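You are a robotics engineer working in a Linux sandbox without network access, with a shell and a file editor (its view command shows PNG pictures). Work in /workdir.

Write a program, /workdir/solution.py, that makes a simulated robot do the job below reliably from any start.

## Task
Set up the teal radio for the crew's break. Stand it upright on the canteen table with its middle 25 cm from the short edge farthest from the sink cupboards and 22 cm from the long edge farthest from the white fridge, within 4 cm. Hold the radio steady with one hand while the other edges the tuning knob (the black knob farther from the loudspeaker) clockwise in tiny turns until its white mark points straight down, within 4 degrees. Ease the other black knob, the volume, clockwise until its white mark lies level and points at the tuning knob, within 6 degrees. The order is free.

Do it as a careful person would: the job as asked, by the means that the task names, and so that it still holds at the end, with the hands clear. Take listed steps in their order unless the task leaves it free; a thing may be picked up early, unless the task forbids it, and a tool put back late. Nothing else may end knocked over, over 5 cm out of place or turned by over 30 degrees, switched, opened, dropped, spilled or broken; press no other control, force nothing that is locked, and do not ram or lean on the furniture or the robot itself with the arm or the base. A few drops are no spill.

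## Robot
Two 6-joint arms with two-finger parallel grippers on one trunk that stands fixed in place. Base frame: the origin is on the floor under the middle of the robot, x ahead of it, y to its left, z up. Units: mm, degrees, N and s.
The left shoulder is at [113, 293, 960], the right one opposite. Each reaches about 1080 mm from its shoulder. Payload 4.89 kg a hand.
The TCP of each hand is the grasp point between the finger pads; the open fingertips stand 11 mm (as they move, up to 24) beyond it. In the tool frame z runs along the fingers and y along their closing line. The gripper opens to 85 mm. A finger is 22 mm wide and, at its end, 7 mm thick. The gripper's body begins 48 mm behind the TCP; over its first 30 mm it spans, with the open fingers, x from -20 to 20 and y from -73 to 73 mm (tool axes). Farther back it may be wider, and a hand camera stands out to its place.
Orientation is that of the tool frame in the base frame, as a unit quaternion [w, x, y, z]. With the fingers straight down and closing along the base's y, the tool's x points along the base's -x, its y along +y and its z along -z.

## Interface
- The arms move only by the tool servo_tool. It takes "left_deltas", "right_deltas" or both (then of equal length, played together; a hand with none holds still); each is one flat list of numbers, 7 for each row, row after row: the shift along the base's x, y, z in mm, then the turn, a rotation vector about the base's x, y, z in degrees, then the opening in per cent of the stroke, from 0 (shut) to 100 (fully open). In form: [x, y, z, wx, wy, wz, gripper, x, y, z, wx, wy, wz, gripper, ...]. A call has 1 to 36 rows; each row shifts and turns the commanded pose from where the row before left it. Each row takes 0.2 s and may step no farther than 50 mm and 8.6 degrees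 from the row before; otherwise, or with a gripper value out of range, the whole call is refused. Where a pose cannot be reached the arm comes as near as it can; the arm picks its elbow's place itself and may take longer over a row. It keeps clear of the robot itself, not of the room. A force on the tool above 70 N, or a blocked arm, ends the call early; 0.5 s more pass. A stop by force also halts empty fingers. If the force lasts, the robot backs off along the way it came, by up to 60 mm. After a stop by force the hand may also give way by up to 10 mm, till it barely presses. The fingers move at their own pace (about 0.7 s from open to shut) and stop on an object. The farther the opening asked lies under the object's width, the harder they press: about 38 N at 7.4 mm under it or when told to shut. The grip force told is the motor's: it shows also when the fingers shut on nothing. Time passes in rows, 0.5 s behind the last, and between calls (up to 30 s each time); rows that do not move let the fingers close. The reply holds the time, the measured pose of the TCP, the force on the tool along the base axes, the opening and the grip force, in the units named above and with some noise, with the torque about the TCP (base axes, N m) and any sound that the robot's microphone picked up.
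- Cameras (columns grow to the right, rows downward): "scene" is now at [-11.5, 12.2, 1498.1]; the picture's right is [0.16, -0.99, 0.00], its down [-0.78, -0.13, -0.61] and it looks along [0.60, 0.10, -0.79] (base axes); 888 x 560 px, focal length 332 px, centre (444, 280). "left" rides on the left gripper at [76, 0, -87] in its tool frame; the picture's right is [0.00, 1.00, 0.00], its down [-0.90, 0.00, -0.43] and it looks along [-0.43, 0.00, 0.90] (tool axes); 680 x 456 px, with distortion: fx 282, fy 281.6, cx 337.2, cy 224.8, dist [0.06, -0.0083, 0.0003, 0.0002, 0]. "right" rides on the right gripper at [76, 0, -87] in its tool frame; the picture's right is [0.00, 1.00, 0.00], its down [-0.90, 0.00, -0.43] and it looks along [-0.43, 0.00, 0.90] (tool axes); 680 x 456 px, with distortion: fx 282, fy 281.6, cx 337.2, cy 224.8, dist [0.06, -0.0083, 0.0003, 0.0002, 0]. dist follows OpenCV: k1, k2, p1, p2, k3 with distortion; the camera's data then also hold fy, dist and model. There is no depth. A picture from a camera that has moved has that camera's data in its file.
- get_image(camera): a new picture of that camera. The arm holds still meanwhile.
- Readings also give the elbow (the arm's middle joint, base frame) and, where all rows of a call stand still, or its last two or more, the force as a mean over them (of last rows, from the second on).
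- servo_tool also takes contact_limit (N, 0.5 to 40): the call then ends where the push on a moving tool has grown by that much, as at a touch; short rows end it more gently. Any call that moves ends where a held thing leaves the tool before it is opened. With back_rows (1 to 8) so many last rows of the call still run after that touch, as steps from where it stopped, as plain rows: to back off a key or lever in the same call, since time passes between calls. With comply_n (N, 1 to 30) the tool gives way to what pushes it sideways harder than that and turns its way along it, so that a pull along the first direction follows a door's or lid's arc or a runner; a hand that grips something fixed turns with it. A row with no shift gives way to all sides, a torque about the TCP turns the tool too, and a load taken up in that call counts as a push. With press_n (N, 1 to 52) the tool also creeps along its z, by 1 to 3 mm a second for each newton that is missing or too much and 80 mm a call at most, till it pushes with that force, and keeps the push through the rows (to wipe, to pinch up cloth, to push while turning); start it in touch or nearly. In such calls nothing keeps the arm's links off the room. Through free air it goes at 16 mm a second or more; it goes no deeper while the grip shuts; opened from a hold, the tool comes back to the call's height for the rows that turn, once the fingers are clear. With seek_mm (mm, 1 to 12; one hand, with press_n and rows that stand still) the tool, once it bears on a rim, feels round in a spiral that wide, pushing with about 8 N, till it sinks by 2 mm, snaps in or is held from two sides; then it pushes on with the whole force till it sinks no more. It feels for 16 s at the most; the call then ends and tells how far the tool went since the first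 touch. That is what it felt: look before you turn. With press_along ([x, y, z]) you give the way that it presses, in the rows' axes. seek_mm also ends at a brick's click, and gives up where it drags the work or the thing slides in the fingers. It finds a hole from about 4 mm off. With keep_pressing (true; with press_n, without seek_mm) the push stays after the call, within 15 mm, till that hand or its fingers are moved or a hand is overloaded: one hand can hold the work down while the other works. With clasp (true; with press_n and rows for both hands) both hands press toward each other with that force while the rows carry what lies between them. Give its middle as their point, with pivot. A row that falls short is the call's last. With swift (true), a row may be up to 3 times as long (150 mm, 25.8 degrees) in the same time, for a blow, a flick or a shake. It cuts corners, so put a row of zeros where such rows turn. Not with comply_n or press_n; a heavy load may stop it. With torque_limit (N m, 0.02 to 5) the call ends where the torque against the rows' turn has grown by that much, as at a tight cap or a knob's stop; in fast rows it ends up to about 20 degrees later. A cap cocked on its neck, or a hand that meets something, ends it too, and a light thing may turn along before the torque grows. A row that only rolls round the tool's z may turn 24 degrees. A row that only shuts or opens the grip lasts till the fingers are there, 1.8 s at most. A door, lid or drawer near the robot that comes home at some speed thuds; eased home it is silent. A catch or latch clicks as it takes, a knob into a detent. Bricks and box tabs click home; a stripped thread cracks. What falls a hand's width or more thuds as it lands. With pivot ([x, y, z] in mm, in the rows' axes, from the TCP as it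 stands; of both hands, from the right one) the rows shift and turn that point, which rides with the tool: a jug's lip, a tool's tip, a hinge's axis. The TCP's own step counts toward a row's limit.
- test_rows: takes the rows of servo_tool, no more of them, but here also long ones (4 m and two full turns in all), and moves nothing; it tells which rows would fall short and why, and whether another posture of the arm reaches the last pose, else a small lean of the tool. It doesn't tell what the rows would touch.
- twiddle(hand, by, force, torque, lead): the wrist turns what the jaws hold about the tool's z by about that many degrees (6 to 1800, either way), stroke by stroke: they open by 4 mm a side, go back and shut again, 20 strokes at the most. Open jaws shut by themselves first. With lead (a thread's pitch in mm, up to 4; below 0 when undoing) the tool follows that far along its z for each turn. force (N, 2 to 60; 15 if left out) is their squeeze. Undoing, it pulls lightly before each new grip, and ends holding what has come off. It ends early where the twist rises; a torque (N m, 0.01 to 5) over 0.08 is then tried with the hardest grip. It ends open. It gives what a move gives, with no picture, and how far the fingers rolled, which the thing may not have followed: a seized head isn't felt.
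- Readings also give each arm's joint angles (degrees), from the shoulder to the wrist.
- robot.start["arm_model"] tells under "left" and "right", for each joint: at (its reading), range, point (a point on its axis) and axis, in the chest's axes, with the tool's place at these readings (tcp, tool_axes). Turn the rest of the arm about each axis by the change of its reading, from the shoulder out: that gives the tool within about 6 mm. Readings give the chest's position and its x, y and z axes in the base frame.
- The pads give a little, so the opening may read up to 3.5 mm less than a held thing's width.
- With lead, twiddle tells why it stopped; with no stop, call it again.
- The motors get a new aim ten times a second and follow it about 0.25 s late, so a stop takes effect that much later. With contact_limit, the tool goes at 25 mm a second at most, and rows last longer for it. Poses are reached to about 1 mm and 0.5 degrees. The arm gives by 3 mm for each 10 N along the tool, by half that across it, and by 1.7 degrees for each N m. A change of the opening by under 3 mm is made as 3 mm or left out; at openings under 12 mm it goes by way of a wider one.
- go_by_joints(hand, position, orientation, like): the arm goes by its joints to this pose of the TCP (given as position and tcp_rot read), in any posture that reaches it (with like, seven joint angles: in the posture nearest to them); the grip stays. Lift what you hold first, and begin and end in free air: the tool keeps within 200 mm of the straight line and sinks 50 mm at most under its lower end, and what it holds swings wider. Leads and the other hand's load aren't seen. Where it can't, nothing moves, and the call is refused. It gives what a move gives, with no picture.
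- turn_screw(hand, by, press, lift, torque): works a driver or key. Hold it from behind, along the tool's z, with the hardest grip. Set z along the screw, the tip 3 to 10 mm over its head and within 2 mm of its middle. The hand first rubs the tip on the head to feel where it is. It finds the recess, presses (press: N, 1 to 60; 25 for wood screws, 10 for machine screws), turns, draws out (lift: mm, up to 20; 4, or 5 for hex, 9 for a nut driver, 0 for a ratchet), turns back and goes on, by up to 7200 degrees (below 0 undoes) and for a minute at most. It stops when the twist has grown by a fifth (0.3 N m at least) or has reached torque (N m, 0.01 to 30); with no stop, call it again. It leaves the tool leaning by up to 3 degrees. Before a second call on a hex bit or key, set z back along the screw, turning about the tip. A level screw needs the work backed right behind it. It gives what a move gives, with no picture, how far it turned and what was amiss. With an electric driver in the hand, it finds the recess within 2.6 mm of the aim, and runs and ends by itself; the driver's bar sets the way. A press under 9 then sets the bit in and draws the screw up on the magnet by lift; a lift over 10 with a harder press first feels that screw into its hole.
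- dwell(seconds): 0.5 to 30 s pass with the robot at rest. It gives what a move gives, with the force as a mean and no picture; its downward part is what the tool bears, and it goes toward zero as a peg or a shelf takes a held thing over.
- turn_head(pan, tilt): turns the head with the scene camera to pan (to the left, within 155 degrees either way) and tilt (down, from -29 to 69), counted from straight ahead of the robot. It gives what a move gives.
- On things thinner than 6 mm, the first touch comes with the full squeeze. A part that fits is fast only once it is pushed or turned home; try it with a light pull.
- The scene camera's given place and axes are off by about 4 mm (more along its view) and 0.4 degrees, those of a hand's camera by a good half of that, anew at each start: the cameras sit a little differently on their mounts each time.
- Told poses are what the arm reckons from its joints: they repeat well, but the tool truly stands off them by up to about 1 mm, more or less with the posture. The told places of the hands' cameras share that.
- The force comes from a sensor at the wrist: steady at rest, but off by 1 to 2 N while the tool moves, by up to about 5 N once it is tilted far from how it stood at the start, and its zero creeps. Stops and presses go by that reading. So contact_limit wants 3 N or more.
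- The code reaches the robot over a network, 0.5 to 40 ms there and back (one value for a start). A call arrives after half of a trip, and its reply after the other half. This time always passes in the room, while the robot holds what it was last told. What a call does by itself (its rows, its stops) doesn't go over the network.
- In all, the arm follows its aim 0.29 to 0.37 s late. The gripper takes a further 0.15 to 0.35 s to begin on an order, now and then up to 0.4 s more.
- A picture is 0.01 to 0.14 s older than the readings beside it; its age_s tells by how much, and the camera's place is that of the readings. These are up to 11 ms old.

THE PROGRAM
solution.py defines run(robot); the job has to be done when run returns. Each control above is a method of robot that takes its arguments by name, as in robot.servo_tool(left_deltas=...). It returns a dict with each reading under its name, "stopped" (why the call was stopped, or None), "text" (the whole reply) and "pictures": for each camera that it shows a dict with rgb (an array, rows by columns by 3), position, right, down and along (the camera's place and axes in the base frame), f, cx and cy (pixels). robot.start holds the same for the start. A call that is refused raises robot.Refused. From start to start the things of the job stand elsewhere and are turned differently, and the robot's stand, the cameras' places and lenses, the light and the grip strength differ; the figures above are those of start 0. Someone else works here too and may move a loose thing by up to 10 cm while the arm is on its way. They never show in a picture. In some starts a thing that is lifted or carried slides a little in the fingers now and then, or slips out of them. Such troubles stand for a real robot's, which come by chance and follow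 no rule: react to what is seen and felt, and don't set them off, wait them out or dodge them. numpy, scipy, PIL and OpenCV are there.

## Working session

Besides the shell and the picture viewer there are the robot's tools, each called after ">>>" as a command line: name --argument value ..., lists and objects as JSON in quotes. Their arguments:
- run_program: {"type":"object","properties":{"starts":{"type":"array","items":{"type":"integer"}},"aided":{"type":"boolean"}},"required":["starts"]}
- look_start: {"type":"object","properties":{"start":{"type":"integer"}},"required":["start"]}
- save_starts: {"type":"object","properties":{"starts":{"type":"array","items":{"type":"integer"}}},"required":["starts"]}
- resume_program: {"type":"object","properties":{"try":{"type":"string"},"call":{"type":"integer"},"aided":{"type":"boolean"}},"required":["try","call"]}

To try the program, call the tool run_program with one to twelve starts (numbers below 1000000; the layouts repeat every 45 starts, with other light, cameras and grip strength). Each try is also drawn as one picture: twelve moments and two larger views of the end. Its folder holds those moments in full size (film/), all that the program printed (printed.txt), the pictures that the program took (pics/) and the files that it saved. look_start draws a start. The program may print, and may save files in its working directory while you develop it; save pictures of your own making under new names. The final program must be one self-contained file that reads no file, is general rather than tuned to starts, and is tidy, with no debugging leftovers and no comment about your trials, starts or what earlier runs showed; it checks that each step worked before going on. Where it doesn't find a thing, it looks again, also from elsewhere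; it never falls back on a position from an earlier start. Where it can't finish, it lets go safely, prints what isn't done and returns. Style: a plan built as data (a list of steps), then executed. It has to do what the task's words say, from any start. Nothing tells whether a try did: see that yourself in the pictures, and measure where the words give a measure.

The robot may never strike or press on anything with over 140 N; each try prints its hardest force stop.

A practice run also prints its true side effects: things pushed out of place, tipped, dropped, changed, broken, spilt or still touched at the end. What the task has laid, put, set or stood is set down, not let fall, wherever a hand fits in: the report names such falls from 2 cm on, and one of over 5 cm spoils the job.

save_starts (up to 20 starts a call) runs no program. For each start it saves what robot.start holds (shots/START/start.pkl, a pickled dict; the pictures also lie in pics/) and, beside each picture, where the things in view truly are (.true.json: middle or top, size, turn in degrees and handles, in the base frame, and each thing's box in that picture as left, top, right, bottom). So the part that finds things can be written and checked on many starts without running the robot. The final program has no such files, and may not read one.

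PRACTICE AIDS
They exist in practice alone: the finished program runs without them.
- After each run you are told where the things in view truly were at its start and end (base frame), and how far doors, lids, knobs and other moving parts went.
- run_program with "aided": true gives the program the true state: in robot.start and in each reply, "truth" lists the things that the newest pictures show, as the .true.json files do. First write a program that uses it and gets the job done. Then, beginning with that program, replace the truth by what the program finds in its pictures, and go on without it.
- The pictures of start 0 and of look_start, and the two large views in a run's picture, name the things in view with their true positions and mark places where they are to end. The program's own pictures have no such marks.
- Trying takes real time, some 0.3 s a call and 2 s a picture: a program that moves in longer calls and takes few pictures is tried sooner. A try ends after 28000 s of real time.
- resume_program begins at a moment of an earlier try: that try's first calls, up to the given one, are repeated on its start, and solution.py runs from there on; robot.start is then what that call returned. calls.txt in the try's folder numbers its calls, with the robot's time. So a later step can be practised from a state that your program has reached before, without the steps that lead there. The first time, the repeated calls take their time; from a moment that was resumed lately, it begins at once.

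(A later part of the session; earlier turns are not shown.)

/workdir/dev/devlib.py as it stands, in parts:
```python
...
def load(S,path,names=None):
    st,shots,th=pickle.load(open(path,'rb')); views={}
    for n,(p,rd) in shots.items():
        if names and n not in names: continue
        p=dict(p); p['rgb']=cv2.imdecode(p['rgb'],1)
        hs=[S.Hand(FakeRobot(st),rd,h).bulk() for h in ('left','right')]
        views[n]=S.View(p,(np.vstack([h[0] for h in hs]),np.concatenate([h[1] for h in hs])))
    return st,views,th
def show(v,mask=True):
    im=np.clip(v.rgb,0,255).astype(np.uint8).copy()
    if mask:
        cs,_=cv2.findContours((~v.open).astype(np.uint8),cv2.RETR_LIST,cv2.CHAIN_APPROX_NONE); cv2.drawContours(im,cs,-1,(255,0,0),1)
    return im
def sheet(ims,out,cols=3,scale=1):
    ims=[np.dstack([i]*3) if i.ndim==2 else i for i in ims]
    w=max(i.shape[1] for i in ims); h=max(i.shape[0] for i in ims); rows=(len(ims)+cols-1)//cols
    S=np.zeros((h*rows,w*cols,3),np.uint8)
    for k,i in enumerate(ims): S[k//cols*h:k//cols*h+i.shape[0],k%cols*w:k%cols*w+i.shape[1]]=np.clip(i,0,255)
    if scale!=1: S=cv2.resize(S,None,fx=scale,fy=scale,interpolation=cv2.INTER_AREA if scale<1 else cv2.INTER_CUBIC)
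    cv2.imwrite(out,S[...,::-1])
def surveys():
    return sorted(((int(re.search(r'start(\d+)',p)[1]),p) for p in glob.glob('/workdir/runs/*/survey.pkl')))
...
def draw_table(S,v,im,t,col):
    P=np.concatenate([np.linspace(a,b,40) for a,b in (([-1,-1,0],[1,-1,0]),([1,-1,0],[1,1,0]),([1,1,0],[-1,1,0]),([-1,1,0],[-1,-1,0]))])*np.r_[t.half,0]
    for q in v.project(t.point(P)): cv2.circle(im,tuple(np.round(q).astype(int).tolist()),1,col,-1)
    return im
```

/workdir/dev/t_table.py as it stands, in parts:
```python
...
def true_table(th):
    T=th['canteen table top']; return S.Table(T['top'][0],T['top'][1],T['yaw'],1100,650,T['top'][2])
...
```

View /tmp/a.png

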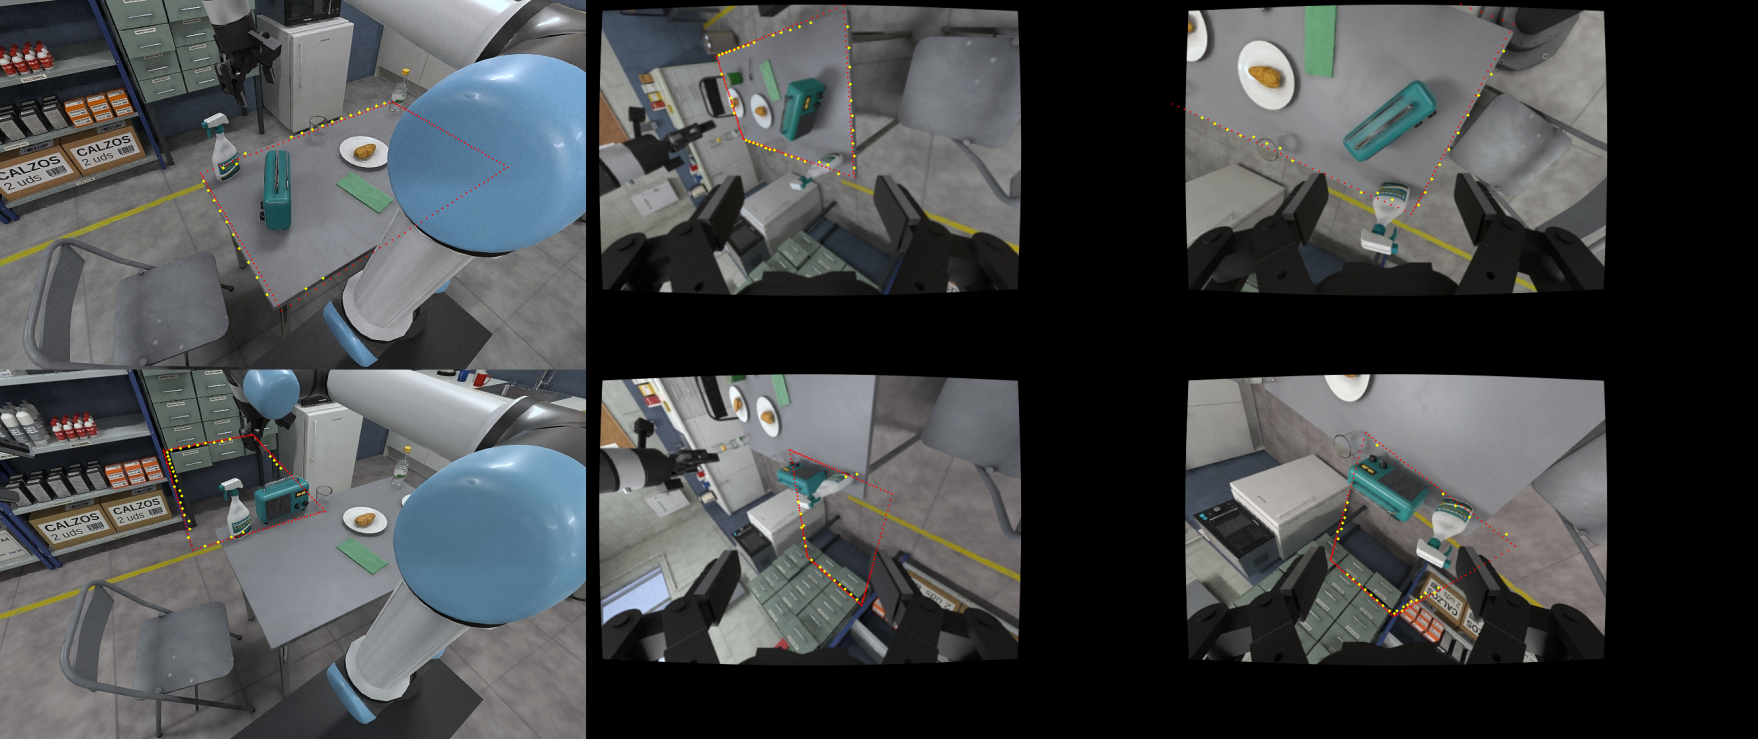

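```bash
cd /workdir/dev && ls -la && cat p1_base.py
```

```text
total 84
drwxr-xr-x 2 agent agent  4096 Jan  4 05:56 .
drwxr-xr-x 7 agent agent  4096 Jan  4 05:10 ..
-rw-r--r-- 1 agent agent  3391 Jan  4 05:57 devlib.py
-rw-r--r-- 1 agent agent  3816 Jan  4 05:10 exp1.py
-rw-r--r-- 1 agent agent  1378 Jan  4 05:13 exp2.py
-rw-r--r-- 1 agent agent   180 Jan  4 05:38 exp3.py
-rw-r--r-- 1 agent agent  1424 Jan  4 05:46 exp4.py
-rw-r--r-- 1 agent agent  1655 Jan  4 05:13 expbase.py
-rw-r--r-- 1 agent agent  2839 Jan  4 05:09 kin0.py
-rw-r--r-- 1 agent agent 17080 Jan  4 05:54 p1_base.py
-rw-r--r-- 1 agent agent  8934 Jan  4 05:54 p2_radio.py
-rw-r--r-- 1 agent agent  5316 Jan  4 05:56 p3_table.py
-rw-r--r-- 1 agent agent   789 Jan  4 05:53 t_radio.py
-rw-r--r-- 1 agent agent   772 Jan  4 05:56 t_table.py
"""Stands the teal radio at its place on the canteen table and sets its two knobs.

Units are mm, degrees and N; places are given in the robot's base frame.
"""
import itertools
from dataclasses import dataclass, field, replace

import cv2
import numpy as np
from scipy import ndimage, optimize
from scipy.spatial.transform import Rotation

# What the task asks for. Marks count clockwise from straight up, seen from the front.
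FROM_SHORT_EDGE, FROM_LONG_EDGE = 250.0, 220.0
PLACE_TOLERANCE = 40.0
TUNING_TOLERANCE, VOLUME_TOLERANCE = 4.0, 6.0

UP = np.array([0.0, 0.0, 1.0])
STROKE = 85.0                                     # the jaws' full opening
HAND_CAMERA = np.array([76.0, 0.0, -87.0])        # in the tool frame
PARKED = np.array([0.0, -5.0, 85.0, 80.0, 90.0, 0.0])   # joints: hand high and out of the head's view


class Trouble(Exception):
    """A step could not be done."""


# ---------------------------------------------------------------- geometry

def unit(vector):
    vector = np.asarray(vector, float)
    return vector / np.linalg.norm(vector, axis=-1, keepdims=True)


def wrap(angle):
    return (angle + 180.0) % 360.0 - 180.0


def heading(angle):
    """The level unit vector that points along this yaw angle."""
    angle = np.radians(angle)
    return np.stack([np.cos(angle), np.sin(angle), np.zeros_like(angle)], -1)


def bearing(vector):
    return np.degrees(np.arctan2(vector[..., 1], vector[..., 0]))


def turn(axis, angle):
    return Rotation.from_rotvec(np.radians(angle)[..., None] * unit(axis)).as_matrix()


def tool_frame(x, z):
    """The orientation whose fingers point along z, with the camera's side toward x."""
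    z = unit(z)
    x = unit(x - z * np.sum(x * z, -1, keepdims=True))
    return np.stack([x, np.cross(z, x), np.broadcast_to(z, x.shape)], -1)


def angle_between(first, second):
    return np.degrees(Rotation.from_matrix(first @ second.T).magnitude())


def box_distance(points, half):
    """Signed distance from points to a box about the origin."""
    beyond = np.abs(points) - half
    return np.linalg.norm(np.maximum(beyond, 0), axis=-1) + np.minimum(beyond.max(-1), 0)


def grid(*axes):
    return np.stack(np.meshgrid(*axes, indexing="ij"), -1)


def straight(start, end, step=25.0, swing=5.0):
    """Poses along the straight way between two poses, the first one left out."""
    (p0, r0), (p1, r1) = start, end
    spin = Rotation.from_matrix(r1 @ r0.T).as_rotvec()
    count = max(1, np.ceil(np.linalg.norm(p1 - p0) / step), np.ceil(np.degrees(np.linalg.norm(spin)) / swing))
    share = np.arange(1, count + 1)[:, None] / count
    return p0 + share * (p1 - p0), Rotation.from_rotvec(share * spin).as_matrix() @ r0


# ---------------------------------------------------------------- the arms' build

class Build:
    """Kinematics and bulk of one arm. All methods also take stacks of poses."""

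    def __init__(self, start, name):
        model = start["arm_model"][name]
        points = np.array(model["point"]) + start["chest position"]
        tcp = np.array(model["tcp"]) + start["chest position"]
        self.side = 1.0 if name == "right" else -1.0
        self.base = points[0]
        self.limits = np.delete(np.array(model["range"]), 2, 0)
        inward = self.side * np.array(model["axis"][1])
        self.upper_offset, self.fore_offset, self.wrist_offset = (points[[1, 3, 5]] - self.base) @ inward
        flat = points - np.outer(points @ inward, inward)
        self.upper = np.linalg.norm(flat[3] - flat[1])
        self.fore = np.linalg.norm(flat[4] - flat[3])
        self.wrist = abs((points[6] - points[5]) @ model["axis"][5])
        self.tool = abs((tcp - points[5]) @ model["tool_axes"][2])

    def _plane(self, swing):
        """The arm's outward direction, and the normal of its plane toward the robot's middle."""
        return heading(self.side * swing), self.side * heading(self.side * swing + 90.0)

    def _chain(self, joints):
        out, inward = self._plane(joints[..., 0])
        shoulder, elbow, wrist1, wrist2, roll = (np.radians(joints[..., i, None]) for i in range(1, 6))

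        def leaning(angle):
            return out * np.sin(angle) + UP * np.cos(angle)

        bend = self.base + self.upper * leaning(shoulder)
        cuff = bend + self.fore * leaning(shoulder + elbow)
        pitch = shoulder + elbow - wrist1 + np.pi / 2
        pin = leaning(pitch)
        z = inward * np.cos(wrist2) + leaning(pitch + np.pi / 2) * np.sin(wrist2)
        x = -pin * np.cos(roll) - self.side * np.cross(z, pin) * np.sin(roll)
        tcp = cuff + self.wrist_offset * inward + self.wrist * pin + self.tool * z
        return inward, bend, cuff, pin, tcp, np.stack([x, np.cross(z, x), z], -1)

    def pose(self, joints):
        return self._chain(joints)[-2:]

    def solve(self, position, rotation, flip=1.0):
        """Joint angles for a pose; NaN where it is out of comfortable reach.

        flip = 1 suits a hand that points down. With flip = -1 a level hand has the
        wrist and the camera above it, so that it can work close over a table.
        """
        x, z = rotation[..., 0], rotation[..., 2]
        centre = position - self.tool * z - self.base
        reach = np.maximum(np.hypot(centre[..., 0], centre[..., 1]), self.wrist_offset)
        swing = self.side * bearing(centre) - np.degrees(np.arcsin(self.wrist_offset / reach))
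        out, inward = self._plane(swing)
        wrist2 = flip * np.arccos(np.clip(np.sum(z * inward, -1), -1, 1))
        pitch = np.arctan2(flip * np.sum(z * out, -1), flip * z[..., 2]) - np.pi / 2
        pin = out * np.sin(pitch)[..., None] + UP * np.cos(pitch)[..., None]
        cuff = centre - self.wrist * pin
        ahead, above = np.sum(cuff * out, -1), cuff[..., 2]
        cosine = (ahead ** 2 + above ** 2 - self.upper ** 2 - self.fore ** 2) / (2 * self.upper * self.fore)
        elbow = np.arccos(np.clip(cosine, -1, 1))
        shoulder = np.arctan2(ahead, above) - np.arctan2(self.fore * np.sin(elbow),
                                                         self.upper + self.fore * np.cos(elbow))
        roll = self.side * np.arctan2(-np.sum(x * np.cross(z, pin), -1), -np.sum(x * pin, -1))
        wrist1 = (np.degrees(shoulder + elbow - pitch) + 166.0) % 360.0 - 76.0
        joints = np.stack([swing, np.degrees(shoulder), np.degrees(elbow), wrist1,
                           np.degrees(wrist2), np.degrees(roll)], -1)
        easy = np.all((joints > self.limits[:, 0] + 6) & (joints < self.limits[:, 1] - 6), -1)
        easy &= (joints[..., 2] > 16) & (joints[..., 2] < 145) & (np.abs(np.sin(wrist2)) > 0.35)
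        return np.where(easy[..., None], joints, np.nan)

    def bulk(self, joints, opening=STROKE):
        """Balls that wrap the arm, from the shoulder to the fingertips: centres and radii."""
        inward, bend, cuff, pin, tcp, rotation = self._chain(joints)
        x, y, z = (rotation[..., i] for i in range(3))
        centre = tcp - self.tool * z
        upper, fore = self.upper_offset * inward, self.fore_offset * inward
        rods = [(self.base - 20 * inward, self.base + upper + 15 * inward, 66, 4),
                (self.base + upper, bend + upper, 58, 9),
                (bend + upper + 25 * inward, bend + fore, 68, 5),
                (bend + fore, cuff + fore, 45, 11),
                (cuff - 12 * inward, centre - self.wrist * pin, 46, 5),
                (centre - (self.wrist + 14) * pin, centre, 44, 5),
                (centre - 14 * z, tcp - 95 * z, 41, 7),
                (tcp + 45 * x - 100 * z, tcp + rotation @ HAND_CAMERA - 8 * z, 27, 2)]
        for side in (-1, 1):
            knuckle = tcp - 62 * z + side * (42 + opening / 8) * y
            pad = tcp + side * (opening / 2 + 4) * y
            rods += [(tcp - 72 * z + side * 18 * y, knuckle, 23, 3),
                     (knuckle + 20 * z, pad - 20 * z, 17, 3),
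                     (pad - 12 * z, pad + 10 * z, 12, 3)]
        centres = [a + share * (b - a) for a, b, _, count in rods for share in np.linspace(0, 1, count)]
        return np.stack(centres, -2), np.array([float(r) for _, _, r, count in rods for _ in range(count)])


# ---------------------------------------------------------------- moving

class Hand:
    """One arm's readings and moves. A move that doesn't arrive raises Trouble."""

    def __init__(self, robot, readings, name):
        self.robot, self.readings, self.name = robot, readings, name
        self.build = Build(robot.start, name)
        self.asked = STROKE

    @property
    def pose(self):
        w, x, y, z = self.readings[self.name + "_tcp_rot"]
        return np.array(self.readings[self.name + "_position"]), Rotation.from_quat([x, y, z, w]).as_matrix()

    @property
    def joints(self):
        return np.delete(np.array(self.readings[self.name + "_joint angles"]), 2)

    @property
    def flip(self):
        return 1.0 if self.joints[4] > 0 else -1.0

    @property
    def width(self):
        return self.readings[self.name + "_grip_width"]

    @property
    def squeeze(self):
        return self.readings[self.name + "_gripper_force"]

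    def bulk(self):
        return self.build.bulk(self.joints, self.width)

    def force(self):
        """The force on the tool, as a mean at rest."""
        self.readings.update(self.robot.dwell(seconds=0.6))
        return np.array(self.readings[self.name + "_wrist_force"])

    def _play(self, rows, **options):
        share = np.full((len(rows), 1), 100.0 * np.clip(self.asked / STROKE, 0, 1))
        reply = self.robot.servo_tool(**{self.name + "_deltas": np.hstack([rows, share]).ravel().tolist()}, **options)
        self.readings.update(reply)
        return reply["stopped"]

    def grip(self, opening):
        self.asked = opening
        self._play(np.zeros((1, 6)))

    def feel_along(self, positions, rotations, **options):
        """Goes through these poses, a row each. Returns why it was stopped, or None."""
        position, rotation = self.pose
        shifts = np.diff(np.vstack([position, positions]), axis=0)
        before = np.concatenate([rotation[None], rotations[:-1]])
        turns = np.degrees(Rotation.from_matrix(rotations @ before.transpose(0, 2, 1)).as_rotvec())
        rows = np.hstack([shifts, turns])
        for part in np.array_split(rows, np.ceil(len(rows) / 36)):
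            stopped = self._play(part, **options)
            if stopped:
                return stopped
        return None

    def _check(self, position, rotation, stopped):
        if stopped or np.linalg.norm(self.pose[0] - position) > 6 or angle_between(self.pose[1], rotation) > 3:
            raise Trouble(f"the {self.name} hand didn't get where it was sent ({stopped or 'it fell short'})")

    def follow(self, positions, rotations, **options):
        self._check(positions[-1], rotations[-1], self.feel_along(positions, rotations, **options))

    def go(self, position, rotation=None, step=25.0, swing=5.0, **options):
        rotation = self.pose[1] if rotation is None else rotation
        self.follow(*straight(self.pose, (position, rotation), step, swing), **options)

    def sweep(self, start, end):
        """Joint angles along the even way between two postures, the first one left out."""
        fine = np.linspace(start, end, 41)
        positions, rotations = self.build.pose(fine)
        shift = np.linalg.norm(np.diff(positions, axis=0), axis=1).max()
        spin = np.degrees(Rotation.from_matrix(rotations[1:] @ rotations[:-1].transpose(0, 2, 1)).magnitude().max())
        return np.linspace(start, end, 2 + int(40 * max(shift / 35.0, spin / 7.0)))[1:]

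    def travel(self, joints):
        """Goes to a posture through free air."""
        if self.flip * joints[4] > 0:
            if np.abs(joints - self.joints).max() > 0.5:
                self.follow(*self.build.pose(self.sweep(self.joints, joints)))
            return
        position, rotation = self.build.pose(joints)
        x, y, z, w = Rotation.from_matrix(rotation).as_quat().tolist()
        reply = self.robot.go_by_joints(hand=self.name, position=position.tolist(), orientation=[w, x, y, z],
                                        like=np.insert(joints, 2, 0.0).tolist())
        self.readings.update(reply)
        self._check(position, rotation, reply["stopped"])

    def aim(self, target, posture=PARKED):
        """The posture that turns the hand's camera on a point while the wrist stays at that posture's place."""
        position, rotation = self.build.pose(posture)
        centre = position - self.build.tool * rotation[:, 2]
        sight = unit(target - centre)
        rotation = tool_frame(-heading(bearing(centre - self.build.base)), sight)
        rotation = rotation @ turn([0, 1, 0], 7.0)
        return self.build.solve(centre + self.build.tool * rotation[:, 2], rotation)


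# ---------------------------------------------------------------- pictures

class View:
    """A picture with its camera, with lens distortion and colour cast taken out."""

    def __init__(self, picture, balls):
        self.position = np.array(picture["position"], float)
        self.axes = np.array([picture["right"], picture["down"], picture["along"]], float)
        self.focal = np.array([picture["f"], picture.get("fy", picture["f"])])
        self.middle = np.array([picture["cx"], picture["cy"]])
        rgb = np.asarray(picture["rgb"], np.float32)
        self.shape = rgb.shape[:2]
        self.slack = 1.2 if "dist" in picture else 3.0      # pixels by which the camera's data may be off
        if "dist" in picture:
            lens = np.array([[self.focal[0], 0, self.middle[0]], [0, self.focal[1], self.middle[1]], [0, 0, 1]])
            maps = cv2.initUndistortRectifyMap(lens, np.array(picture["dist"], float), None, lens,
                                               self.shape[::-1], cv2.CV_32FC1)
            rgb = cv2.remap(rgb, *maps, cv2.INTER_LINEAR)
            self.open = cv2.remap(np.ones(self.shape, np.float32), *maps, cv2.INTER_LINEAR) > 0.99
        else:
            self.open = np.ones(self.shape, bool)
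        self.rays = self.ray(grid(*map(np.arange, self.shape))[..., ::-1]).astype(np.float32)
        self.hidden = self._behind(*balls)
        self.open &= ~self.hidden
        self.rgb = rgb / self._cast(rgb)
        self.grey = self.rgb.mean(-1)
        self.teal = self._teal()

    def _behind(self, centres, radii):
        """The pixels that the robot's own arms may cover."""
        coarse = self.rays[::2, ::2].reshape(-1, 3)
        offsets = centres - self.position
        distances = np.linalg.norm(offsets, axis=1)
        outside = distances > radii + 12
        offsets, distances, radii = offsets[outside], distances[outside], radii[outside]
        covered = (coarse @ unit(offsets).T.astype(np.float32) > np.sqrt(1 - ((radii + 2) / distances) ** 2)).any(1)
        covered = covered.reshape(self.rays[::2, ::2].shape[:2]).astype(np.uint8)
        return cv2.resize(covered, self.shape[::-1], interpolation=cv2.INTER_NEAREST) > 0

    def _cast(self, rgb):
        """The tint of the picture's greys."""
        pixels = cv2.blur(rgb, (5, 5))[self.open][::7]
        pixels = pixels[(pixels.mean(1) > 35) & (pixels.max(1) < 245)]
        tints = pixels / pixels.mean(1, keepdims=True)
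        cast = np.ones(3)
        for spread in (0.25, 0.15, 0.08):
            near = np.abs(tints - cast).max(1) < spread
            if near.sum() > 200:
                cast = np.median(tints[near], 0)
        return cast.astype(np.float32)

    def _teal(self):
        """How teal each pixel is, from 0 to 1."""
        red, green, blue = cv2.split(cv2.GaussianBlur(self.rgb, (0, 0), 0.7))
        depth = (green - red) / (green + 6)
        hue = (blue - red) / np.maximum(green - red, 1)
        return np.clip((depth - 0.08) / 0.3, 0, 1) * np.clip((hue - 0.45) / 0.25, 0, 1) * np.clip((1.85 - hue) / 0.3, 0, 1)

    def ray(self, pixels):
        plane = (pixels - self.middle) / self.focal
        return unit(plane @ self.axes[:2] + self.axes[2])

    def project(self, points):
        local = (points - self.position) @ self.axes.T
        depth = np.maximum(local[..., 2:], 1e-3)
        return np.clip(self.middle + self.focal * local[..., :2] / depth, -1e4, 1e4)

    def on_plane(self, pixels, point, normal):
        rays = self.ray(pixels)
        return self.position + rays * (((point - self.position) @ normal) / (rays @ normal))[..., None]

    def at(self, image, pixels):
        """An image's values at these pixels; zero outside the picture."""
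        flat = pixels.reshape(-1, 2).astype(np.float32)
        padded = np.vstack([flat, np.zeros((-len(flat) % 1024, 2), np.float32)]).reshape(-1, 1024, 2)
        values = cv2.remap(image.astype(np.float32, copy=False), padded, None, cv2.INTER_LINEAR)
        return values.reshape((-1,) + image.shape[2:])[:len(flat)].reshape(pixels.shape[:-1] + image.shape[2:])

    def sample(self, image, points):
        return self.at(image, self.project(points))

    def shows(self, points):
        return self.sample(self.open, points) > 0.99
```

```bash
cd /workdir/dev && cat p2_radio.py p3_table.py
```

```text
# ---------------------------------------------------------------- the radio

@dataclass(frozen=True)
class Radio:
    """The radio's pose and size. Its own x runs to the right along its front, y to its back, z up from its feet."""
    x: float
    y: float
    z: float
    yaw: float
    scale: float = 1.0

    # The model's proportions; scale is measured.
    MIDDLE = np.array([0.0, 0.0, 83.0])
    HALF = np.array([130.0, 43.0, 73.0])
    ROUNDING = 20.0
    HANDLE = np.array([0.0, 0.0, 186.0])
    KNOBS = np.array([76.0, -61.0, 56.0])         # midway between the knobs' faces
    SPEAKER = grid(np.linspace(-100, 0, 8), [-44.0], np.linspace(45, 120, 6)).reshape(-1, 3)
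    AERIAL = grid(np.linspace(-70, 70, 16), np.linspace(28, 32, 3), [160.0]).reshape(-1, 3)

    @property
    def foot(self):
        return np.array([self.x, self.y, self.z])

    @property
    def axes(self):
        return turn(UP, self.yaw)

    @property
    def front(self):
        return heading(self.yaw - 90.0)

    def point(self, local):
        return self.foot + self.scale * local @ self.axes.T

    def distance(self, points):
        """From points to the box about body, knobs and handle."""
        local = (points - self.point(np.array([0.0, -9.0, 96.0]))) @ self.axes
        return box_distance(local, self.scale * np.array([130.0, 52.0, 96.0]))

    def outline(self, view):
        """Points of the model on its outline in a picture, and the outline's outward normals there."""
        corners = self.MIDDLE + (self.HALF - self.ROUNDING) * np.array(list(itertools.product((-1, 1), repeat=3)))
        sight = corners - (view.position - self.foot) @ self.axes / self.scale
        sine = self.ROUNDING / np.linalg.norm(sight, axis=1)[:, None, None]
        across = unit(np.cross(sight, [0.3, 0.9, 0.1]))
        circle = heading(np.arange(0.0, 360.0, 15.0))[:, :2] @ np.stack([across, np.cross(unit(sight), across)], 1)
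        rims = (corners[:, None] + self.ROUNDING * (circle * np.sqrt(1 - sine ** 2) - sine * unit(sight)[:, None]))
        rims = rims.reshape(-1, 3)
        pixels = view.project(self.point(rims))
        hull = cv2.convexHull(pixels.astype(np.float32), returnPoints=False)[:, 0]
        hull = np.append(hull, hull[0])
        sides = np.diff(pixels[hull], axis=0)
        along = np.concatenate([[0], np.cumsum(np.linalg.norm(sides, axis=1))])
        stops = np.linspace(0, along[-1], 120, endpoint=False)
        points = np.stack([np.interp(stops, along, rims[hull, i]) for i in range(3)], -1)
        return points, unit(sides[np.searchsorted(along, stops, "right") - 1] @ [[0, -1], [1, 0]])

    def covers(self, view, margin=0.0):
        """The pixels that the radio covers, with a margin in mm."""
        corners = np.array(list(itertools.product((-1, 1), repeat=3)))
        boxes = [([0, 0, 78], self.HALF + [0, 0, 5]), ([0, 0, 170], [90, 8, 22]), (self.KNOBS, [38, 3, 15])]
        points = np.vstack([np.add(middle, corners * np.add(half, margin)) for middle, half in boxes])
        mask = np.zeros(view.shape, np.uint8)
        cv2.fillConvexPoly(mask, cv2.convexHull(np.round(view.project(self.point(points))).astype(np.int32)), 1)
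        return mask > 0


def teal_patches(view):
    """The picture's larger teal patches, largest first, each as the corners of its hull."""
    count, labels, stats, _ = cv2.connectedComponentsWithStats(((view.teal > 0.55) & view.open).astype(np.uint8))
    order = [i for i in np.argsort(-stats[:, cv2.CC_STAT_AREA]) if i and stats[i, cv2.CC_STAT_AREA] > 150]
    return [cv2.convexHull(cv2.findNonZero((labels == i).astype(np.uint8))) for i in order[:4]]


def guess_radio(views, height, scale):
    """The pose on a top of this height at which the model best fills the teal patches, or None."""
    fills, seeds = [], []
    for view in views:
        fill = np.zeros(view.shape, np.float32)
        for hull in teal_patches(view):
            cv2.fillConvexPoly(fill, hull, 0.7)
            seed = view.on_plane(hull[:, 0].mean(0), (height + 90) * UP, UP)
            ahead = (seed - view.position) @ view.axes[2] > 0
            if ahead and np.hypot(*seed[:2]) < 1700 and all(np.linalg.norm(seed - other) > 70 for other in seeds):
                seeds.append(seed)
        fills.append(np.where(view.open, np.maximum(fill, view.teal * (fill > 0)), 0.4) - 0.4)
    inside = Radio.MIDDLE + (Radio.HALF - 7) * grid(np.linspace(-1, 1, 7), [-1.0, 1.0], [-1.0, 0.0, 1.0]).reshape(-1, 3)

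    def best(poses):
        points = scale * inside @ turn(UP, poses[:, 2]).transpose(0, 2, 1)
        points += np.column_stack([poses[:, :2], np.full(len(poses), height)])[:, None]
        scores = sum(view.sample(fill, points).mean(1) for view, fill in zip(views, fills))
        return poses[scores.argmax()], scores.max()

    if not seeds:
        return None
    wide, near = np.arange(-100.0, 101.0, 20.0), np.arange(-20.0, 21.0, 5.0)
    pose, _ = best(np.vstack([grid(x + wide, y + wide, np.arange(0.0, 180.0, 12.0)).reshape(-1, 3) for x, y, _ in seeds]))
    pose, score = best(pose + grid(near, near, np.arange(-12.0, 13.0, 3.0)).reshape(-1, 3))
    return Radio(pose[0], pose[1], height, pose[2], scale) if score > 0.2 else None


def teal_edges(radio, view, shift, reach):
    """Where the teal ends near the model's outline: model points, normals, pixels, and how many were looked for."""
    points, normals = radio.outline(view)
    pixels = view.project(radio.point(points)) + shift
    steps = np.arange(-reach - 2.0, reach + 2.01, 0.5)
    lines = pixels[:, None] + steps[:, None] * normals[:, None]
    clear = view.at(view.open, lines).min(1) > 0.99
    profiles = view.at(view.teal, lines)
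    falls = np.maximum(profiles[:, :-8] - profiles[:, 8:], 0)
    steps = steps[4:-4]
    peaks = (falls * (1 - 0.4 * np.abs(steps) / reach)).argmax(1)
    strongest = falls[np.arange(len(falls)), peaks]
    weights = np.maximum(falls - 0.6 * strongest[:, None], 0) * (np.abs(steps - steps[peaks, None]) <= 2.5)
    offsets = (weights * steps).sum(1) / (weights.sum(1) + 1e-9) + 0.4      # the colour fades just inside the rim
    good = clear & (strongest > 0.25)
    return points[good], normals[good], (pixels + offsets[:, None] * normals)[good], clear.sum()


def fit_radio(guess, views, height_slack, scale_slack):
    """Lays the model's outline on the teal edges. Returns it with the share of the outline that fits.

    Each picture may shift a little, as its camera doesn't sit exactly where it is told.
    """
    prior = np.concatenate([[guess.x, guess.y, guess.z, guess.yaw, guess.scale], np.zeros(2 * len(views))])
    slack = np.concatenate([[1e3, 1e3, height_slack, 1e3, scale_slack], np.repeat([view.slack for view in views], 2)])
    values = prior
    for reach in (12, 8, 5, 3, 3):
        shifts = values[5:].reshape(-1, 2)
        edges = [teal_edges(Radio(*values[:5]), view, shift, reach) for view, shift in zip(views, shifts)]
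        if sum(len(edge[0]) for edge in edges) < 30:
            return guess, 0.0

        def misfits(trial):
            radio = Radio(*trial[:5])
            return np.concatenate([np.sum((view.project(radio.point(points)) + shift - pixels) * normals, 1)
                                   for view, shift, (points, normals, pixels, _)
                                   in zip(views, trial[5:].reshape(-1, 2), edges)])

        def cost(trial):
            gaps = misfits(trial)
            return np.concatenate([gaps / (1 + (4 * gaps / reach) ** 2) ** 0.35, 3 * (trial - prior) / slack])

        values = optimize.least_squares(cost, values, x_scale=np.minimum(slack, 1)).x
    return Radio(*values[:5]), np.sum(np.abs(misfits(values)) < 2) / sum(edge[3] for edge in edges)


def front_evidence(radio, views):
    """Above 0 where loudspeaker and aerial show on the sides that this pose gives them, else below."""
    evidence = 0.0
    for sign, pose in ((1, radio), (-1, replace(radio, yaw=radio.yaw + 180.0))):
        for view in views:
            for part, normal, usual in ((Radio.SPEAKER, pose.front, 0.5), (Radio.AERIAL, UP, 0.0)):
                points = pose.point(part)
                facing = unit(view.position - points.mean(0)) @ normal
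                weight = np.clip((facing - (0.1 if usual else 0.6)) / 0.3, 0, 1)
                evidence += sign * weight * np.mean((1 - view.sample(view.teal, points) - usual) * view.shows(points))
    return evidence


def find_radio(views, height, scale=1.0, height_slack=30.0, scale_slack=0.05):
    """The upright radio that all these pictures show, with its front the right way round, or None."""
    guess = guess_radio(views, height, scale)
    if guess is None:
        return None
    radio, share = fit_radio(guess, views, height_slack, scale_slack)
    if share < 0.55 or abs(radio.scale - 1) > 0.15:
        return None
    return replace(radio, yaw=wrap(radio.yaw + (180.0 if front_evidence(radio, views) < 0 else 0.0)))


# ---------------------------------------------------------------- the table and the room

@dataclass(frozen=True)
class Table:
    """The table top. Its own x runs along its length and y across, from the middle of the top."""
    x: float
    y: float
    yaw: float
    length: float
    width: float
    z: float

    @property
    def half(self):
        return np.array([self.length, self.width]) / 2

    def point(self, local):
        return np.array([self.x, self.y, self.z]) + local @ turn(UP, self.yaw).T

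    def local(self, points):
        return (points - [self.x, self.y, self.z]) @ turn(UP, self.yaw)

    def inside(self, points):
        """How far points lie within the top's rim, seen from above."""
        return -box_distance(self.local(points)[..., :2], self.half)


def shading(view):
    return np.log(view.rgb + 20.0)


def guess_table(views, radio, length=1100.0, width=650.0, cell=6.0):
    """The rectangle of about a canteen table's size, round the radio, whose sides lie best on edges."""
    reach = np.arange(-length - 60, length + 60, cell)
    plane = grid(reach, reach, [0.0])[:, :, 0].astype(np.float32)
    layers = [np.dstack([shading(view), view.open & ~radio.covers(view, 5.0)]) for view in views]
    best_score, best = 0.0, None
    for yaw in np.arange(0.0, 90.0, 1.5):
        edges = np.zeros((2,) + plane.shape[:2], np.float32)
        for view, layer in zip(views, layers):
            seen = view.sample(layer, radio.foot + plane @ turn(UP, yaw).T)
            shown = cv2.erode((seen[..., 3] > 0.99).astype(np.uint8), np.ones((7, 7), np.uint8))
            for axis, (along, across) in enumerate((((11, 1), (1, 3)), ((1, 11), (3, 1)))):
                smooth = cv2.blur(seen[..., :3], along)
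                slope = np.abs(cv2.Sobel(smooth, cv2.CV_32F, axis, 1 - axis, ksize=1))
                slope = np.maximum(np.maximum(slope[..., 0], slope[..., 1]), slope[..., 2])
                strength = cv2.dilate(np.minimum(slope / 0.14, 1) ** 2, np.ones(across[::-1], np.uint8))
                edges[axis] += np.where(shown, strength - 0.3, 0)
        for extra, size in ((0.0, (length, width)), (90.0, (width, length))):
            rows, columns = (int(side / cell / 2) for side in size)
            ends = cv2.dilate(cv2.boxFilter(edges[0], -1, (2 * columns, 1), normalize=False), np.ones((5, 1), np.uint8))
            sides = cv2.dilate(cv2.boxFilter(edges[1], -1, (1, 2 * rows), normalize=False), np.ones((1, 5), np.uint8))
            score = np.roll(ends, rows, 0) + np.roll(ends, -rows, 0) + np.roll(sides, columns, 1) + np.roll(sides, -columns, 1)
            score[(np.abs(plane[..., :2]) > np.array(size) / 2).any(-1)] = 0
            if score.max() > best_score:
                best_score = score.max()
                middle = radio.foot + turn(UP, yaw) @ plane[np.unravel_index(score.argmax(), score.shape)]
                best = Table(middle[0], middle[1], yaw + extra, length, width, radio.z)
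    return best


def rim_points(table, view, radio, reach):
    """Where the top's even shade first ends, going outward: rows of (axis, sign, column, row)."""
    layer = np.dstack([shading(view), view.open & ~radio.covers(view, 5.0)])
    steps = np.arange(-reach, reach + 0.1, 1.0)
    found = []
    for axis, sign in itertools.product((0, 1), (-1, 1)):
        for stop in np.arange(-table.half[1 - axis] + 50, table.half[1 - axis] - 40, 60.0):
            patch = grid(sign * (table.half[axis] + steps), stop + np.arange(-28.0, 29.0, 4.0), [0.0])[:, :, 0]
            points = table.point(patch[..., [axis, 1 - axis, 2]])
            seen = view.sample(layer, points)
            if seen[..., 3].min() < 0.99:
                continue
            slope = np.linalg.norm(ndimage.gaussian_filter1d(seen[..., :3].mean(1), 1.5, axis=0, order=1), axis=1)
            peaks = np.flatnonzero((slope[1:-1] >= slope[:-2]) & (slope[1:-1] > slope[2:])
                                   & (slope[1:-1] > max(0.008, 0.35 * slope.max())))
            if len(peaks):
                found.append([axis, sign, *view.project(points[peaks[0] + 1].mean(0))])
    return np.array(found).reshape(-1, 4)


def find_table(views, radio):
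    """The top that the radio stands on, or None unless each of its four sides shows."""
    guess = table = guess_table(views, radio)
    if guess is None:
        return None
    for reach in (40.0, 25.0, 20.0):
        rims = [rim_points(table, view, radio, reach) for view in views]
        axes, signs = np.vstack(rims)[:, :2].astype(int).T
        points = np.vstack([view.on_plane(rim[:, 2:], radio.foot, UP) for view, rim in zip(views, rims)])

        def misfits(values):
            trial = Table(*values, radio.z)
            return signs * trial.local(points)[np.arange(len(points)), axes] - trial.half[axes]

        def cost(values):
            return np.append(misfits(values), (values[3:] - [guess.length, guess.width]) / 20.0)

        values = optimize.least_squares(cost, [table.x, table.y, table.yaw, table.length, table.width],
                                        loss="soft_l1", f_scale=4.0).x
        table = Table(*values, radio.z)
    support = np.bincount((2 * axes + (signs > 0))[np.abs(misfits(values)) < 12], minlength=4)
    return table if support.min() >= 4 and support.sum() >= 40 else None
```

```bash
cd /workdir/dev && cat devlib.py t_table.py exp4.py; ls /workdir /workdir/runs; nproc; free -g
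```

```text
import pickle, glob, re, types, time, json
import numpy as np, cv2
def lib(*parts):
    src=''.join(open(f'/workdir/dev/{p}').read() for p in parts)
    import sys
    m=types.ModuleType('sol'); sys.modules['sol']=m; exec(compile(src,'sol','exec'),m.__dict__); return m
class FakeRobot:
    def __init__(s,st): s.start=st
def load(S,path,names=None):
    st,shots,th=pickle.load(open(path,'rb')); views={}
    for n,(p,rd) in shots.items():
        if names and n not in names: continue
        p=dict(p); p['rgb']=cv2.imdecode(p['rgb'],1)
        hs=[S.Hand(FakeRobot(st),rd,h).bulk() for h in ('left','right')]
        views[n]=S.View(p,(np.vstack([h[0] for h in hs]),np.concatenate([h[1] for h in hs])))
    return st,views,th
def show(v,mask=True):
    im=np.clip(v.rgb,0,255).astype(np.uint8).copy()
    if mask:
        cs,_=cv2.findContours((~v.open).astype(np.uint8),cv2.RETR_LIST,cv2.CHAIN_APPROX_NONE); cv2.drawContours(im,cs,-1,(255,0,0),1)
    return im
def sheet(ims,out,cols=3,scale=1):
    ims=[np.dstack([i]*3) if i.ndim==2 else i for i in ims]
    w=max(i.shape[1] for i in ims); h=max(i.shape[0] for i in ims); rows=(len(ims)+cols-1)//cols
    S=np.zeros((h*rows,w*cols,3),np.uint8)
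    for k,i in enumerate(ims): S[k//cols*h:k//cols*h+i.shape[0],k%cols*w:k%cols*w+i.shape[1]]=np.clip(i,0,255)
    if scale!=1: S=cv2.resize(S,None,fx=scale,fy=scale,interpolation=cv2.INTER_AREA if scale<1 else cv2.INTER_CUBIC)
    cv2.imwrite(out,S[...,::-1])
def surveys():
    return sorted(((int(re.search(r'start(\d+)',p)[1]),p) for p in glob.glob('/workdir/runs/*/survey.pkl')))
def load_shot(S,i):
    st=pickle.load(open(f'/workdir/shots/{i}/start.pkl','rb')); th={}
    for c in ('scene','left','right'):
        for t in json.load(open(f'/workdir/shots/{i}/pics/000_{c}.true.json'))['things']: th.setdefault(t['name'],t)
    hs=[S.Hand(FakeRobot(st),st,h).bulk() for h in ('left','right')]
    balls=(np.vstack([h[0] for h in hs]),np.concatenate([h[1] for h in hs]))
    return st,{c:S.View(p,balls) for c,p in st['pictures'].items()},th
def load_old(S,path):
    st=pickle.load(open('/workdir/shots/0/start.pkl','rb')); p,tr,rd=pickle.load(open(path,'rb'))
    hs=[S.Hand(FakeRobot(st),rd,h).bulk() for h in ('left','right')]
    return S.View(p,(np.vstack([h[0] for h in hs]),np.concatenate([h[1] for h in hs]))),{t['name']:t for t in tr},rd
def true_radio(S,t): return S.Radio(t['centre'][0],t['centre'][1],t['foot_top_z'][0],t['yaw'])
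def overlay(S,v,r,size=420,edges=True):
    pts,nr=r.outline(v); px=v.project(r.point(pts)); lo=np.clip(px.min(0)-15,0,None); hi=np.minimum(px.max(0)+15,v.shape[::-1]); k=size/(hi-lo).max()
    M=np.array([[k,0,-k*lo[0]],[0,k,-k*lo[1]]]); im=cv2.warpAffine(show(v,False),M,(size,size),flags=cv2.INTER_CUBIC)
    def dots(P,c):
        for q in P: cv2.circle(im,tuple(np.round((q-lo)*k).astype(int).tolist()),1,c,-1)
    dots(px,(255,0,0))
    if edges: dots(S.teal_edges(r,v,0,4)[2],(255,255,0))
    dots(v.project(r.point(np.vstack([r.AERIAL[1::3],r.HANDLE,r.KNOBS]))),(0,0,255)); dots(v.project(r.point(r.SPEAKER)),(255,0,255))
    return im
def draw_table(S,v,im,t,col):
    P=np.concatenate([np.linspace(a,b,40) for a,b in (([-1,-1,0],[1,-1,0]),([1,-1,0],[1,1,0]),([1,1,0],[-1,1,0]),([-1,1,0],[-1,-1,0]))])*np.r_[t.half,0]
    for q in v.project(t.point(P)): cv2.circle(im,tuple(np.round(q).astype(int).tolist()),1,col,-1)
    return im
from devlib import *
S=lib('p1_base.py','p2_radio.py','p3_table.py'); np.set_printoptions(precision=1,suppress=True)
def true_table(th):
    T=th['canteen table top']; return S.Table(T['top'][0],T['top'][1],T['yaw'],1100,650,T['top'][2])
def terr(t,T):
    if t is None: return 'NONE'
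    if abs(S.wrap(t.yaw-T.yaw))>90: t=S.replace(t,yaw=t.yaw+180)
    g=t.point(np.r_[np.array([250,220])-t.half,0]); 
    return f'goal {T.local(g)[:2]+T.half-[250,220]} yaw {S.wrap(t.yaw-T.yaw):.1f} size {t.length:.0f} {t.width:.0f} z {t.z-T.z:.1f}'
if __name__=='__main__':
  for n,p in surveys():
    st,V,th=load(S,p,('scene1','left','right')); vs=list(V.values()); r=S.find_radio(vs,730); t0=time.time()
    print(n,terr(S.find_table(vs,r),true_table(th)),f'{time.time()-t0:.1f}s')
import pickle
def run(robot):
    readings=dict(robot.start); hands=[Hand(robot,readings,n) for n in ('left','right')]
    th={t['name']:t for t in robot.start['truth']}; shots={}
    def snap(c,name):
        rep=robot.get_image(camera=c); readings.update(rep)
        p=dict(rep['pictures'][c]); p['rgb']=cv2.imencode('.png',p['rgb'])[1]
        shots[name]=(p,{k:v for k,v in readings.items() if k not in ('pictures','text','truth','arm_model')})
        for t in rep['truth']: th[t['name']]=t
    for h in hands: h.go(h.pose[0]*[1,1,0]+[0,0,1120])
    for h in sorted(hands,key=lambda h:-h.joints[0]): h.travel(PARKED)
    snap('scene','scene0')
    c=np.array(th['radio']['centre']); T=th['canteen table top']
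    for h in hands: h.travel(h.aim(c-[0,0,60]))
    readings.update(robot.turn_head(pan=float(bearing(c)),tilt=45)); snap('scene','scene1')
    snap('left','left'); snap('right','right')
    for h in hands: h.travel(PARKED)
        tg=np.array(T['top'])+s*1450*heading(T['yaw'])-280*UP
        readings.update(robot.turn_head(pan=float(np.clip(bearing(tg),-150,150)),tilt=35)); snap('scene',f'end{i}')
        h=hands[0] if tg[1]>0 else hands[1]; q=h.aim(tg)
        if np.isfinite(q).all() and tg[0]>0: h.travel(q); snap(h.name,f'hend{i}'); h.travel(PARKED)
    st={k:v for k,v in robot.start.items() if k!='pictures'}
    pickle.dump((st,shots,th),open('survey.pkl','wb'))
/workdir:
dev
pics
runs
shots
solution.py
start0

/workdir/runs:
004_start21
005_start0
006_start0
007_start0
007_start15
007_start21
007_start41
007_start42
008_start15
008_start42
009_start46
009_start51
009_start53
009_start58
009_start62
009_start66
009_start68
009_start75
009_start78
009_start82
009_start83
009_start86
2
               total        used        free      shared  buff/cache   available
Mem:               3           0           3           0           0           3
Swap:              0           0           0
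```

```bash
cd /workdir/dev && cat > /tmp/v1.py <<'E'
import sys; sys.path.insert(0,'/workdir/dev')
from t_table import *
for n,p in surveys():
    if n==int(sys.argv[1]):
        st,V,th=load(S,p); print({k:v for k,v in th.items() if k in('radio',)}); print(list(th))
        T=true_table(th)
        sheet([draw_table(S,v,show(v),T,(0,255,0)) for v in V.values()],'/tmp/a.png',3,0.7); print(list(V))
E
python3 /tmp/v1.py 75
```

```text
{'radio': {'name': 'radio', 'centre': [881.0, -605.0, 830.0], 'size': [260.0, 86.0, 192.0], 'yaw': -92.0, 'tilt': 0, 'foot_top_z': [734.0, 926.0], 'handles': [[881.0, -605.0, 918.0]]}}
['radio', 'canteen table top', 'radio tuning knob', 'radio volume knob', 'dish cloth', 'spray bottle trigger']
['scene0', 'scene1', 'left', 'right', 'end0', 'hend0', 'end1', 'hend1']
```

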